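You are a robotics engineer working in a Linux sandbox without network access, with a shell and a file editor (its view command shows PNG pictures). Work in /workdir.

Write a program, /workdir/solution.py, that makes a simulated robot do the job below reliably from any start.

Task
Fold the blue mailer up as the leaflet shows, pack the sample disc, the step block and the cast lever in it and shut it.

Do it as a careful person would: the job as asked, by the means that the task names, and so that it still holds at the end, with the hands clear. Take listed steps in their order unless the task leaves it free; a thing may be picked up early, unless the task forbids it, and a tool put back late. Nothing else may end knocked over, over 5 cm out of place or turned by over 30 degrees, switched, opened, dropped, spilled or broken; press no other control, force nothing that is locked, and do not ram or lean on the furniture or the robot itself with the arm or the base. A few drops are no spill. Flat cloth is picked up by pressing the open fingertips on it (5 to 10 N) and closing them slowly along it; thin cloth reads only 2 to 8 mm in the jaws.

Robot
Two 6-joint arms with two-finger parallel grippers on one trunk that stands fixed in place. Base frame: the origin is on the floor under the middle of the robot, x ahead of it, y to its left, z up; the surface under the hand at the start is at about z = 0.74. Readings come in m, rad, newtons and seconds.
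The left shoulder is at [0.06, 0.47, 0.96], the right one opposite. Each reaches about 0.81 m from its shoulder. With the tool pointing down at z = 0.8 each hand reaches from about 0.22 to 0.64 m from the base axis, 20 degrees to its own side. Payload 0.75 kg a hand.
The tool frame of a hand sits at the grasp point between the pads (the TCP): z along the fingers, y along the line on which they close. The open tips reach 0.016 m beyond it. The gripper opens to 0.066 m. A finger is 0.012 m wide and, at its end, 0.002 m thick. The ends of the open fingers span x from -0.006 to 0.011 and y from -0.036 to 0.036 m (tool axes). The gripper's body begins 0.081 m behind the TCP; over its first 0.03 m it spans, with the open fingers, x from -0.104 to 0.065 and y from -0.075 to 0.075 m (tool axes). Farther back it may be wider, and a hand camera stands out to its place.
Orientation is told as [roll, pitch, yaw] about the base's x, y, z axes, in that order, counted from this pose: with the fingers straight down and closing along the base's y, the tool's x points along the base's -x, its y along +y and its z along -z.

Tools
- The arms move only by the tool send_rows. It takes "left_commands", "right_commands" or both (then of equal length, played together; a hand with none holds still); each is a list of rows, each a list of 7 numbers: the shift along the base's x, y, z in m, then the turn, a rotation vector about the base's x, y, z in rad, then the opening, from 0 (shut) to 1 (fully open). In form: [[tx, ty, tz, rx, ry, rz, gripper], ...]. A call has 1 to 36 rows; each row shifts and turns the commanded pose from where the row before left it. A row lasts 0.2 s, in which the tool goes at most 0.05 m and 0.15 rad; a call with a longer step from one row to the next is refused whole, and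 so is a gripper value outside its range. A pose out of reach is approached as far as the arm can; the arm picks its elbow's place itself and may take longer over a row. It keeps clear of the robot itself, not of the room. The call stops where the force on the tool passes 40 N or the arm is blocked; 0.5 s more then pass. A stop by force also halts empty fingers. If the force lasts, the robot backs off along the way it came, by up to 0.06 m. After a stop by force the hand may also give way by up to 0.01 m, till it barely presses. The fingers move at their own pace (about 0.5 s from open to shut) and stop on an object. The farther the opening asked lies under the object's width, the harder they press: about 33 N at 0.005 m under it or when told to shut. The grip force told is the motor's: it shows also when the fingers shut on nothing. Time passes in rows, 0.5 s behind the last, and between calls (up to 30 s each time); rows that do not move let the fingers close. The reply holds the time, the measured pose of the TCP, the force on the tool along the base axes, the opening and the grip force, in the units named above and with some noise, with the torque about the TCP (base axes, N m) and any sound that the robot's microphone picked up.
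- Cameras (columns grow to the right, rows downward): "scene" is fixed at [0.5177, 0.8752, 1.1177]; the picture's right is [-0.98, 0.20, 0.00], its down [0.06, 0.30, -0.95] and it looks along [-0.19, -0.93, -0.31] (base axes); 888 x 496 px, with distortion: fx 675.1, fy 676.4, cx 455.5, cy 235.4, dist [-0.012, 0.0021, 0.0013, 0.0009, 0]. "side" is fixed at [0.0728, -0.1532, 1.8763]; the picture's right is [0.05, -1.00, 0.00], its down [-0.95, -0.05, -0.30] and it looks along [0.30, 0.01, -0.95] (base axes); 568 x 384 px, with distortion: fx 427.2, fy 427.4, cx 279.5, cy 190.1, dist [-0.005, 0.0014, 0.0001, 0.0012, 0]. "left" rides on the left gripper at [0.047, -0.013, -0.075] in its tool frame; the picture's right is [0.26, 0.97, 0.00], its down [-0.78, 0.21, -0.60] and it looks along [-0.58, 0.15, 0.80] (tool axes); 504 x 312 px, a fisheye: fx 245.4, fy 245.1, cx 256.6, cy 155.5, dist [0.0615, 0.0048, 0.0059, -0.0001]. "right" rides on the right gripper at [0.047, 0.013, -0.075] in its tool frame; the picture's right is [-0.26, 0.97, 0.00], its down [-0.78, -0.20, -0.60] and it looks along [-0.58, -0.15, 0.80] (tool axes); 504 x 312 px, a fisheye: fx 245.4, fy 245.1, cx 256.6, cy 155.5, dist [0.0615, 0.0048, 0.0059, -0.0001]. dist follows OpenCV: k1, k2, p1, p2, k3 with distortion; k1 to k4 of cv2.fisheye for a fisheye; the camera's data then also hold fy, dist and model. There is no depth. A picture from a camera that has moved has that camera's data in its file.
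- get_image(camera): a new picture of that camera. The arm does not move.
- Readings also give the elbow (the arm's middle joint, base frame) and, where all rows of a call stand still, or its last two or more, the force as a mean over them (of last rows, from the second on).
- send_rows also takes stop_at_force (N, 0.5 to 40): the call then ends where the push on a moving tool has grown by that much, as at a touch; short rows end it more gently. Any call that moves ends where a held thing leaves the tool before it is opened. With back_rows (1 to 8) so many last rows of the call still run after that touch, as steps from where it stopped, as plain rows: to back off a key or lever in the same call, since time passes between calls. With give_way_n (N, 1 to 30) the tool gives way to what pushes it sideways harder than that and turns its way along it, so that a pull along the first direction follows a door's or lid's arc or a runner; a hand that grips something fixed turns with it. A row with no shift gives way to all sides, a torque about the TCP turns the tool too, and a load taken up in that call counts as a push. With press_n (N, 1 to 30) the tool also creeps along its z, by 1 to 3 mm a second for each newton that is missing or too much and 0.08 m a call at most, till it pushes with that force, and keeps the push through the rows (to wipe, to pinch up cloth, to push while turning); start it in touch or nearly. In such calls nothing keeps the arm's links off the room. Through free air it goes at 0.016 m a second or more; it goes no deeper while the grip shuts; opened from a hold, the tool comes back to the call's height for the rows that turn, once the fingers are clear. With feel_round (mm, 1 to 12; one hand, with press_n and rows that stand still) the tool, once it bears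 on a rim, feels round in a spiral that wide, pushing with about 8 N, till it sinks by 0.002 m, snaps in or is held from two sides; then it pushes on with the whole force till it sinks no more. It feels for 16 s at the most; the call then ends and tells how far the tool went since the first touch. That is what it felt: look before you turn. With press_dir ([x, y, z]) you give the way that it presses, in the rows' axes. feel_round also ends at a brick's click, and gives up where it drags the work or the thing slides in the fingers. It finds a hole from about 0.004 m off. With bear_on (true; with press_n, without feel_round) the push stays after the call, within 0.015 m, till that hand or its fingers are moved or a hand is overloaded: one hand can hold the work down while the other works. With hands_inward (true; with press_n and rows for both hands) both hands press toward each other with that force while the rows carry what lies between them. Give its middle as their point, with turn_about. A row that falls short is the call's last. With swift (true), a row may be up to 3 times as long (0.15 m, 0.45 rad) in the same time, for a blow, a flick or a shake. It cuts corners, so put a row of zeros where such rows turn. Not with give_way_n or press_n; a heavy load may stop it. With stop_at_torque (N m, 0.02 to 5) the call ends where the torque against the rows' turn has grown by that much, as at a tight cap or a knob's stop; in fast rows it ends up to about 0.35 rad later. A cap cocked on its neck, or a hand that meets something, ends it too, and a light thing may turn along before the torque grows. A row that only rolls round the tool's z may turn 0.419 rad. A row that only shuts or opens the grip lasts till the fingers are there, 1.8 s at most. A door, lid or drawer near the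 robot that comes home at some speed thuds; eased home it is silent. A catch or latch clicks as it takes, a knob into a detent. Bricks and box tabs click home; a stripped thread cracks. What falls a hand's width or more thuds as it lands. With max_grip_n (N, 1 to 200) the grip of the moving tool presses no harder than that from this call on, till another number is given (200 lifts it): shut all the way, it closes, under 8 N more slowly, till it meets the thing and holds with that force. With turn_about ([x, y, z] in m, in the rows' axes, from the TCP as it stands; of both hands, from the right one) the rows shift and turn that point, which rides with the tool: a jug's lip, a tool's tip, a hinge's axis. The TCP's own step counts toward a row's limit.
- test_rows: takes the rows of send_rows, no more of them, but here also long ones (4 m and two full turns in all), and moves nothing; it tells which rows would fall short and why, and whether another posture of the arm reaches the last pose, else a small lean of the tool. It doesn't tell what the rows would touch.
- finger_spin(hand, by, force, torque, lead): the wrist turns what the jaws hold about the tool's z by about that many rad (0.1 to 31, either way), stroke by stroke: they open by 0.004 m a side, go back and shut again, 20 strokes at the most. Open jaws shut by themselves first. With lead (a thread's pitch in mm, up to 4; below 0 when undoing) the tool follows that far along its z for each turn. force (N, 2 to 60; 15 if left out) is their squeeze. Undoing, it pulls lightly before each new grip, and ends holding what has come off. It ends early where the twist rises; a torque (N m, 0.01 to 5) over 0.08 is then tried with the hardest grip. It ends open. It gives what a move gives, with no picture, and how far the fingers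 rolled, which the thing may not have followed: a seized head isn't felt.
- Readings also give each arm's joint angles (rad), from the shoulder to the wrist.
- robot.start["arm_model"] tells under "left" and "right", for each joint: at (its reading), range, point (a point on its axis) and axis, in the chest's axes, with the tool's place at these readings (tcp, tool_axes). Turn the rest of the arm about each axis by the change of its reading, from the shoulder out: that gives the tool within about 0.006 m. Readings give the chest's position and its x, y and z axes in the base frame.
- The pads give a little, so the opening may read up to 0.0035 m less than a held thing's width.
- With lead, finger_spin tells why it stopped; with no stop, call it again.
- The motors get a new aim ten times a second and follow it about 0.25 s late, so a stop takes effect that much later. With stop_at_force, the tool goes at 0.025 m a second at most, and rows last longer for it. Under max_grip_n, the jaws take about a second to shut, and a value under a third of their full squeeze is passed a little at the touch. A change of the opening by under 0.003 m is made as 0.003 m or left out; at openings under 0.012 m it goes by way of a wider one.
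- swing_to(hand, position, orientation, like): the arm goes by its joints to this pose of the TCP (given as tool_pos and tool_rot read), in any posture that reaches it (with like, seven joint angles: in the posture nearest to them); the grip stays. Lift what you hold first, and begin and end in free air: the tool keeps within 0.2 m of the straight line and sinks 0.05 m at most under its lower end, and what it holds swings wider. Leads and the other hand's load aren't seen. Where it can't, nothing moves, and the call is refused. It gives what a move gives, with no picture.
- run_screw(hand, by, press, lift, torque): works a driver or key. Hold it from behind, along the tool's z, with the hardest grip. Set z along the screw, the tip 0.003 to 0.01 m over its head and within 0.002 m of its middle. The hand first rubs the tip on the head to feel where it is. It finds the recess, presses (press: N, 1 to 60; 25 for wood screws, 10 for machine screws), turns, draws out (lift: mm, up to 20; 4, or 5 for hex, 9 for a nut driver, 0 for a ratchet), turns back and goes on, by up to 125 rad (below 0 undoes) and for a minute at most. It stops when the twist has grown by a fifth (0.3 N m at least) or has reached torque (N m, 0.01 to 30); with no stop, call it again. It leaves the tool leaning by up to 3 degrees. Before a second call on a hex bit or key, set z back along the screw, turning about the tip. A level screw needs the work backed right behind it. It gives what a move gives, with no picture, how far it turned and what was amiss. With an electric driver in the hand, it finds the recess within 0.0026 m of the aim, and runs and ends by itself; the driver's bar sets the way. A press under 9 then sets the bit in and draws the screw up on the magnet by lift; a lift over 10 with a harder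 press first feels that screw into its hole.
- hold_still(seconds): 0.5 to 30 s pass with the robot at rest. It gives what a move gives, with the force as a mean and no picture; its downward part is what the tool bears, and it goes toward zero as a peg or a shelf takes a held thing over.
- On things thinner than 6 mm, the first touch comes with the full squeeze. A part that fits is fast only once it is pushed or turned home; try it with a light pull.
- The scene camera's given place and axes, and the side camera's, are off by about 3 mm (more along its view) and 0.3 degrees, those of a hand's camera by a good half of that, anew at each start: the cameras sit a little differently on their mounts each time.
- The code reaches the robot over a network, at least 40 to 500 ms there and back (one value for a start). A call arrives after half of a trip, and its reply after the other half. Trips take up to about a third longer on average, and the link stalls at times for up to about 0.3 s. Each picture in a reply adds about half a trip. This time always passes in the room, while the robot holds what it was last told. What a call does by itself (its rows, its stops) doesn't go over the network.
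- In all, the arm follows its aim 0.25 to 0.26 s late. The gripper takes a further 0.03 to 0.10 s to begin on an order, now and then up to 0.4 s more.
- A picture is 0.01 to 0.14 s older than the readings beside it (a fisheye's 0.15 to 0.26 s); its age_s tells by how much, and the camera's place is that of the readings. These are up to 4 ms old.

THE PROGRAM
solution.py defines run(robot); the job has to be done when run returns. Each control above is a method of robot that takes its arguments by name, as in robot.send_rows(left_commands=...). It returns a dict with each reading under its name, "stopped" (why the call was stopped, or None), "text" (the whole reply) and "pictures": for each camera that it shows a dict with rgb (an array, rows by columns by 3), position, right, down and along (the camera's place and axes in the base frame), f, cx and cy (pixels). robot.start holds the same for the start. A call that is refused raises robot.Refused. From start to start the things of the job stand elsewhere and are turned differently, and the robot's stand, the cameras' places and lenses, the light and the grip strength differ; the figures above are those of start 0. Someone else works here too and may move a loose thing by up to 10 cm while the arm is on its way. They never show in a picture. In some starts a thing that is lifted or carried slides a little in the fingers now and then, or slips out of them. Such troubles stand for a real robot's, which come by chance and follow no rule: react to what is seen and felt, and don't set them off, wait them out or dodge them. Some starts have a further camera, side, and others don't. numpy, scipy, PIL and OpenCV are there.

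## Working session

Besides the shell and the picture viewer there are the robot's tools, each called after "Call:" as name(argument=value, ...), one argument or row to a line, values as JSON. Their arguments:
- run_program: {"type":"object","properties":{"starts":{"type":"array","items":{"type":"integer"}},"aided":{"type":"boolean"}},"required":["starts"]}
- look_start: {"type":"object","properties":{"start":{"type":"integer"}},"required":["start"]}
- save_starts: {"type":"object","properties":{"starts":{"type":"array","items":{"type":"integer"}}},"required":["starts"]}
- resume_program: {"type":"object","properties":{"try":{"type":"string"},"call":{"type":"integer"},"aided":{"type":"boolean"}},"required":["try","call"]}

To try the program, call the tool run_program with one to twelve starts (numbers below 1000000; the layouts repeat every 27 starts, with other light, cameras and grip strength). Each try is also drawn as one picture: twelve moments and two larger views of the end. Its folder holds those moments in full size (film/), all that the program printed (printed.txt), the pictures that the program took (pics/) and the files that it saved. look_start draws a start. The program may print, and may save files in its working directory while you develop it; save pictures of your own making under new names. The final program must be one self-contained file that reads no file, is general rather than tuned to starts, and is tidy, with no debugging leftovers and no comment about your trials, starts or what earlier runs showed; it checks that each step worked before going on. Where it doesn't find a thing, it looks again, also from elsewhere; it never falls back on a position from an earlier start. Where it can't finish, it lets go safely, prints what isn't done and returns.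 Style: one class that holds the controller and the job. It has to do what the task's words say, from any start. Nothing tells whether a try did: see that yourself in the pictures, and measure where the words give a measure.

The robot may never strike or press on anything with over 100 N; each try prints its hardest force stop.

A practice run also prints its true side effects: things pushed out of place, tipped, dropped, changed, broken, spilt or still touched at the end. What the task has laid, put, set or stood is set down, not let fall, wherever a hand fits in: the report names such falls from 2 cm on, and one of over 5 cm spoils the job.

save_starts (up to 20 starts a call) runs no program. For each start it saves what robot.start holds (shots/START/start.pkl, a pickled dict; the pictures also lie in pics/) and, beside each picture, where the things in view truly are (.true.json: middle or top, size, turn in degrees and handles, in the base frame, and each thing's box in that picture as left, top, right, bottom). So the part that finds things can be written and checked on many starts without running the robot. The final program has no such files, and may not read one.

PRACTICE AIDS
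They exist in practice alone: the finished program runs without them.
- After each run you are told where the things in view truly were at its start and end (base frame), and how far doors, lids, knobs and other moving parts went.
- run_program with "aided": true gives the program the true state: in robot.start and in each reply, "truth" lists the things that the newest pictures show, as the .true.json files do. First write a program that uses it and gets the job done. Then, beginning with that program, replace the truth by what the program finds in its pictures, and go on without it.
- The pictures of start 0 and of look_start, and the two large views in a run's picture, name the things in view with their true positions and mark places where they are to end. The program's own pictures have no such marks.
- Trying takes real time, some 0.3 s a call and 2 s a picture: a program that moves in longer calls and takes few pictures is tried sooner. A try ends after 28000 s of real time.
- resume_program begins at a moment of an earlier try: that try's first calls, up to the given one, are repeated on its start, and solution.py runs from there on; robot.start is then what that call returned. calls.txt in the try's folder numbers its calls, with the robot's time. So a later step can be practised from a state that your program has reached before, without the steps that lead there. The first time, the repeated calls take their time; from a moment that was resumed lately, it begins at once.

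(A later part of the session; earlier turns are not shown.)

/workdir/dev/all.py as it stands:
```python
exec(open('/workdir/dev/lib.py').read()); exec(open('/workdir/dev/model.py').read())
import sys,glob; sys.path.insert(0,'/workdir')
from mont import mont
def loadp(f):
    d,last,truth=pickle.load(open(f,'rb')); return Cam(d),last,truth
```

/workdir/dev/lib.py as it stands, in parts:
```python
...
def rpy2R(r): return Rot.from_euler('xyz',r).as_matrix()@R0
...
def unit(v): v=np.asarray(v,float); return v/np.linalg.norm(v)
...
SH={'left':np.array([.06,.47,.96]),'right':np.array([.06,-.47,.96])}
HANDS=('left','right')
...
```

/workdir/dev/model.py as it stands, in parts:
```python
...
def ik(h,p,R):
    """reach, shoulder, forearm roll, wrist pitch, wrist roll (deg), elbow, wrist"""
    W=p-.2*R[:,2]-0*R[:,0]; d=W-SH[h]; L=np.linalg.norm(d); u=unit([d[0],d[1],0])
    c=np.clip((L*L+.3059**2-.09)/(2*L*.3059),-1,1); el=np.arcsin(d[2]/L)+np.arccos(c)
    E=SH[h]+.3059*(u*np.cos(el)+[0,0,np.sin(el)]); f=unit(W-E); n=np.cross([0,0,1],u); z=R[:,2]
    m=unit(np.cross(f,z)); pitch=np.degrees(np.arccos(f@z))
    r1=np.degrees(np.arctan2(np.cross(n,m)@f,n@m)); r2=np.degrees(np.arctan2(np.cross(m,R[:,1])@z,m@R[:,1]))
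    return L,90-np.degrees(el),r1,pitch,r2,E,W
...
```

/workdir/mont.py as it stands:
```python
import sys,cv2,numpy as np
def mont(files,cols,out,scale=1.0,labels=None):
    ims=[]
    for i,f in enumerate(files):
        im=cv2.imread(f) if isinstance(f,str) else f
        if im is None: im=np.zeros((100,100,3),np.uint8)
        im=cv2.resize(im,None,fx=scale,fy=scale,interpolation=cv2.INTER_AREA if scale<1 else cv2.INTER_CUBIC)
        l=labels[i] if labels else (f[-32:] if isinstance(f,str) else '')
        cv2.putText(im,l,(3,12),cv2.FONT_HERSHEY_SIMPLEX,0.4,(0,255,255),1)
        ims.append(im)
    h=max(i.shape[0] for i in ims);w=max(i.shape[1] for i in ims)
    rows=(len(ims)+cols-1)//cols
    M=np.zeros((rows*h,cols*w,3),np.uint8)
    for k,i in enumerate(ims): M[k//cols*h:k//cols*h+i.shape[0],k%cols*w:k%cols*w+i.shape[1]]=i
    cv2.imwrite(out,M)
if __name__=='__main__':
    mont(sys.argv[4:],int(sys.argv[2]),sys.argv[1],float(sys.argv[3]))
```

```bash
cd /workdir && python3 - <<'EOF'
exec(open('dev/all.py').read())
def axes(h,p,R):
    L,_,_,_,_,E,W=ik(h,p,R); S=SH[h]; u=unit([*(W-S)[:2],0]); n=np.cross([0,0,1],u); f=unit(W-E); z=R[:,2]; m=unit(np.cross(f,z))
    return [(np.array([0,0,1.]),S),(n,S),(n,E),(f,W),(m,W),(z,W)]
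def jac(h,p,R): return np.array([np.r_[np.cross(a,p-o),a] for a,o in axes(h,p,R)]).T
def q(h,p,R):
    L,a,r1,pi,r2,E,W=ik(h,p,R); S=SH[h]; f=unit(W-E)
    return np.array([np.degrees(np.arctan2(*(W-S)[1::-1])),a,-np.degrees(np.arcsin(f[2]))-a,r1,pi,r2])
for run in ('010_start20','010_start10'):
  st=pickle.load(open(f'runs/{run}/state.pkl','rb')); prev={}
  for n in sorted(st):
    cmd,grip,last,truth,mem=pickle.loads(st[n])
    for h in HANDS:
        qc=q(h,*cmd[h]); qm=q(h,np.array(last[h+'_tool_pos']),rpy2R(last[h+'_tool_rot']))
        if h in prev and np.abs(prev[h]-qc).max()>.1 and (h=='left')==(run=='010_start20'):
            print(run[-2:],h[0],n,'move',(qc-prev[h]).round(0),'err',(qm-qc).round(2),'F',last[h+'_contact_force'])
        prev[h]=qc
EOF
python3 - <<'EOF'
import json,numpy as np
for i in range(27):
    T={}
    for c in ('scene','side'):
        d=json.load(open(f'/workdir/shots/{i}/pics/000_{c}.true.json')); d=d if isinstance(d,list) else d.get('things',d)
        for t in d: T[t['name']]=t
    f=lambda n:(f"({T[n]['centre'][0]:.2f},{T[n]['centre'][1]:.2f},{T[n].get('yaw',0):.0f})" if n in T else '-')
    print(i,f('blue mailer'),f('sample disc'),f('step block'),f('cast lever'),[(k,f(k)) for k in T if not k.startswith('blue') and k not in('sample disc','step block','cast lever') and 'centre' in T[k]])
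EOF
```

```text
20 l 4 move [ 24.  32.  26. -76. -20.  89.] err [ 0.14 -1.15  0.72 -0.35 -0.24 -0.45] F [-0.9, 0.2, 0.7]
20 l 6 move [-20. -14.  -4.  41. -23. -58.] err [ 0.37 -0.08  1.15 -0.64 -0.15  0.58] F [1.4, 0.4, -1.7]
20 l 8 move [-15.   1. -10.  34.  12. -43.] err [ 0.1  -0.85  0.54  0.22  0.07 -0.17] F [-2.1, 1.3, -0.1]
20 l 10 move [ 20.  -1.  13. -70.   0. 166.] err [ 0.55 -0.13  0.01  0.61  1.38 -0.62] F [-2.0, -0.4, 0.6]
20 l 12 move [-10.   5.  -3.  -9.  -6.   2.] err [ 0.74 -0.12  0.07  0.81  1.59 -0.73] F [-1.4, 0.4, 1.9]
20 l 14 move [  7.  10. -11.  -3.  11.   6.] err [ 0.47 -0.03  0.54  0.4   0.97  0.09] F [-2.0, 1.6, 1.6]
20 l 16 move [-20. -20.  29. -42. -24.  12.] err [ 0.73  0.13  0.43  0.72  1.18 -0.36] F [1.5, -0.6, -2.0]
20 l 18 move [ -18.    3.  -23.  119.   -6. -142.] err [ 0.65 -0.89  1.33 -1.7  -0.83  2.19] F [-1.3, 2.5, 0.2]
20 l 20 move [ -0.  11. -27.   6.  26. -15.] err [ 0.49 -0.48  0.95 -0.29 -0.69  0.58] F [-2.1, 2.1, 0.0]
20 l 22 move [ 25.  -5.  14. -35. -22.  62.] err [ 0.62  0.46  0.27 -1.22  0.54  1.45] F [2.8, -1.2, -2.0]
20 l 24 move [ 11.  11.  -3. -48.   1.  55.] err [ 1.01 -0.33  0.95  0.07  1.21  0.45] F [-1.6, 1.2, 1.5]
20 l 26 move [ -8.  -8. -13.  71.  30. -44.] err [ 0.79  1.23  0.1  -1.22  0.81  0.91] F [0.6, 0.1, -2.5]
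20 l 28 move [ 28.   6.  37. -65.  -0.  -2.] err [ 0.04 -0.97  0.44 -0.68 -0.17  0.08] F [0.4, 0.1, 1.0]
20 l 30 move [-25.  -9.  -3.  -4. -16.  67.] err [ 0.89  0.95 -0.1   1.22  1.92 -1.02] F [0.9, -0.1, -2.1]
20 l 32 move [   1.  -24.  -23.   79.   36. -157.] err [-0.09 -0.63  0.54 -0.34 -0.16  0.16] F [-3.6, 1.2, -1.1]
10 r 33 move [-12.  32.  26.  87. -24. -89.] err [-0.53 -2.03  0.66 -0.58  0.69  1.14] F [1.2, 0.4, 0.8]
10 r 35 move [ 19. -11.  -8. -53. -21.  69.] err [-0.5  -0.63  1.39  0.72  0.54 -0.38] F [0.9, -0.2, -1.4]
10 r 37 move [ 13.   3. -14. -33.  17.  40.] err [-0.27 -1.59  1.39  0.61 -0.06 -0.67] F [-2.1, -2.3, 0.1]
10 r 39 move [ -17.   -3.   17.   75.   -8. -170.] err [-0.27 -1.16  0.34 -2.23  1.45  2.54] F [-2.6, -0.6, 0.6]
10 r 41 move [ 8.  7. -5.  7. -5. -0.] err [-0.76 -0.96  0.18 -2.58  1.79  2.49] F [-1.7, -2.5, 1.2]
10 r 43 move [-9.  9. -9.  4. 12. -9.] err [-0.75 -0.53  0.29 -2.17  1.33  1.81] F [-2.0, -1.5, 1.4]
10 r 45 move [ 23. -17.  25.  47. -27. -16.] err [-0.96 -0.63  0.28 -5.45  0.48  5.11] F [1.9, 0.8, -2.0]
10 r 47 move [  12.    6.  -27. -132.    5.  150.] err [ -6.67  -7.13  18.27  68.53 -17.46 -77.32] F [-0.6, -1.7, 1.0]
10 r 49 move [ -2.  12. -30.  -2.  28.  10.] err [ -4.1  -11.62  23.     8.   -25.52 -15.16] F [-2.7, -3.3, -0.1]
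10 r 51 move [-22. -10.  24.  28. -28. -54.] err [ -9.25  -3.14  11.75  50.21   0.56 -60.78] F [1.1, -1.2, 0.5]
10 r 53 move [-11.   9.  -0.  54.  -3. -61.] err [ -9.1    1.99   7.34  23.72  18.32 -35.17] F [-2.8, -1.0, 1.9]
10 r 55 move [  8.  -6. -14. -71.  35.  44.] err [-10.71  -1.75   8.09  19.68  -0.53 -26.65] F [0.4, -0.3, -1.8]
10 r 57 move [-22.   2.  44.  77.  -6.  -4.] err [ -6.87  -1.08  11.38  19.11   4.19 -27.95] F [0.2, 0.3, 1.1]
10 r 59 move [ 22.  -5. -11.  -5. -17. -61.] err [-11.68   5.28   3.77   6.76  19.73 -22.32] F [-1.4, -1.1, -0.8]
10 r 61 move [-10. -27. -16. -82.  40. 150.] err [ -6.24 -11.97  13.03   0.75 -15.45 -11.63] F [-0.7, -0.3, -2.1]
0 (0.28,0.07,-86) (0.59,0.19,-117) (0.53,0.30,-134) (0.51,-0.29,172) []
1 (0.30,-0.07,-57) (0.29,0.28,29) (0.62,0.08,-27) (0.46,-0.33,65) []
2 (0.35,0.03,-52) (0.62,0.29,-29) (0.74,0.27,-130) (0.41,-0.29,135) []
3 (0.29,0.07,-92) (0.45,0.26,-125) (0.32,0.35,174) (0.55,-0.24,75) []
4 (0.27,0.10,-112) (0.45,0.25,-95) (0.59,0.32,-4) (0.46,-0.18,12) []
5 (0.25,-0.06,-108) (0.59,0.12,-151) (0.39,0.22,66) (0.37,-0.35,21) []
6 (0.28,0.04,-61) (0.48,0.32,89) (0.30,0.34,70) (0.44,-0.28,102) []
7 (0.32,-0.13,-108) (0.52,0.24,123) (0.42,0.28,173) (0.45,-0.36,120) []
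8 (0.25,-0.05,-115) (0.46,0.17,7) (0.54,0.30,166) (0.42,-0.31,-87) []
9 (0.34,0.13,-117) (0.52,0.25,23) (0.62,0.25,154) (0.48,-0.26,33) []
10 (0.34,0.01,-93) (0.57,0.26,-180) (0.59,0.43,9) (0.53,-0.22,-68) []
11 (0.30,0.05,-89) (0.44,0.20,125) (0.38,0.36,95) (0.41,-0.31,-169) []
12 (0.31,0.06,-72) (0.40,0.27,-144) (0.44,0.39,-16) (0.44,-0.20,37) []
13 (0.32,-0.03,-121) (0.47,0.29,-141) (0.35,0.37,-38) (0.48,-0.36,131) []
14 (0.29,0.09,-104) (0.62,0.29,176) (0.44,0.29,121) (0.49,-0.23,48) []
15 (0.30,0.07,-83) (0.42,0.26,-85) (0.34,0.45,37) (0.45,-0.28,-106) []
16 (0.24,-0.06,-113) (0.63,0.07,-33) (0.40,0.18,-54) (0.43,-0.34,134) []
17 (0.37,0.18,172) (0.53,0.42,-26) (0.36,0.45,69) (0.46,-0.30,80) []
18 (0.25,-0.04,-83) (0.38,0.26,67) (0.39,0.41,-105) (0.53,-0.32,172) []
19 (0.25,0.03,-96) (0.32,0.29,121) (0.40,0.41,78) (0.45,-0.40,-36) []
20 (0.33,0.05,-93) (0.60,0.25,-76) (0.46,0.27,102) (0.39,-0.22,-147) []
21 (0.25,0.00,-85) (0.58,0.09,167) (0.53,0.24,-126) (0.44,-0.42,-168) []
22 (0.25,0.02,-105) (0.43,0.29,23) (0.48,0.39,-9) (0.45,-0.20,61) []
23 (0.28,-0.01,-98) (0.43,0.19,146) (0.37,0.31,57) (0.43,-0.37,-34) []
24 (0.31,0.08,-114) (0.68,0.15,-21) (0.51,0.37,-71) (0.46,-0.26,164) []
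25 (0.33,0.07,-108) (0.58,0.25,83) (0.48,0.33,80) (0.61,-0.21,-26) []
26 (0.27,0.00,-118) (0.33,0.50,8) (0.29,0.35,108) (0.46,-0.26,-167) []
```

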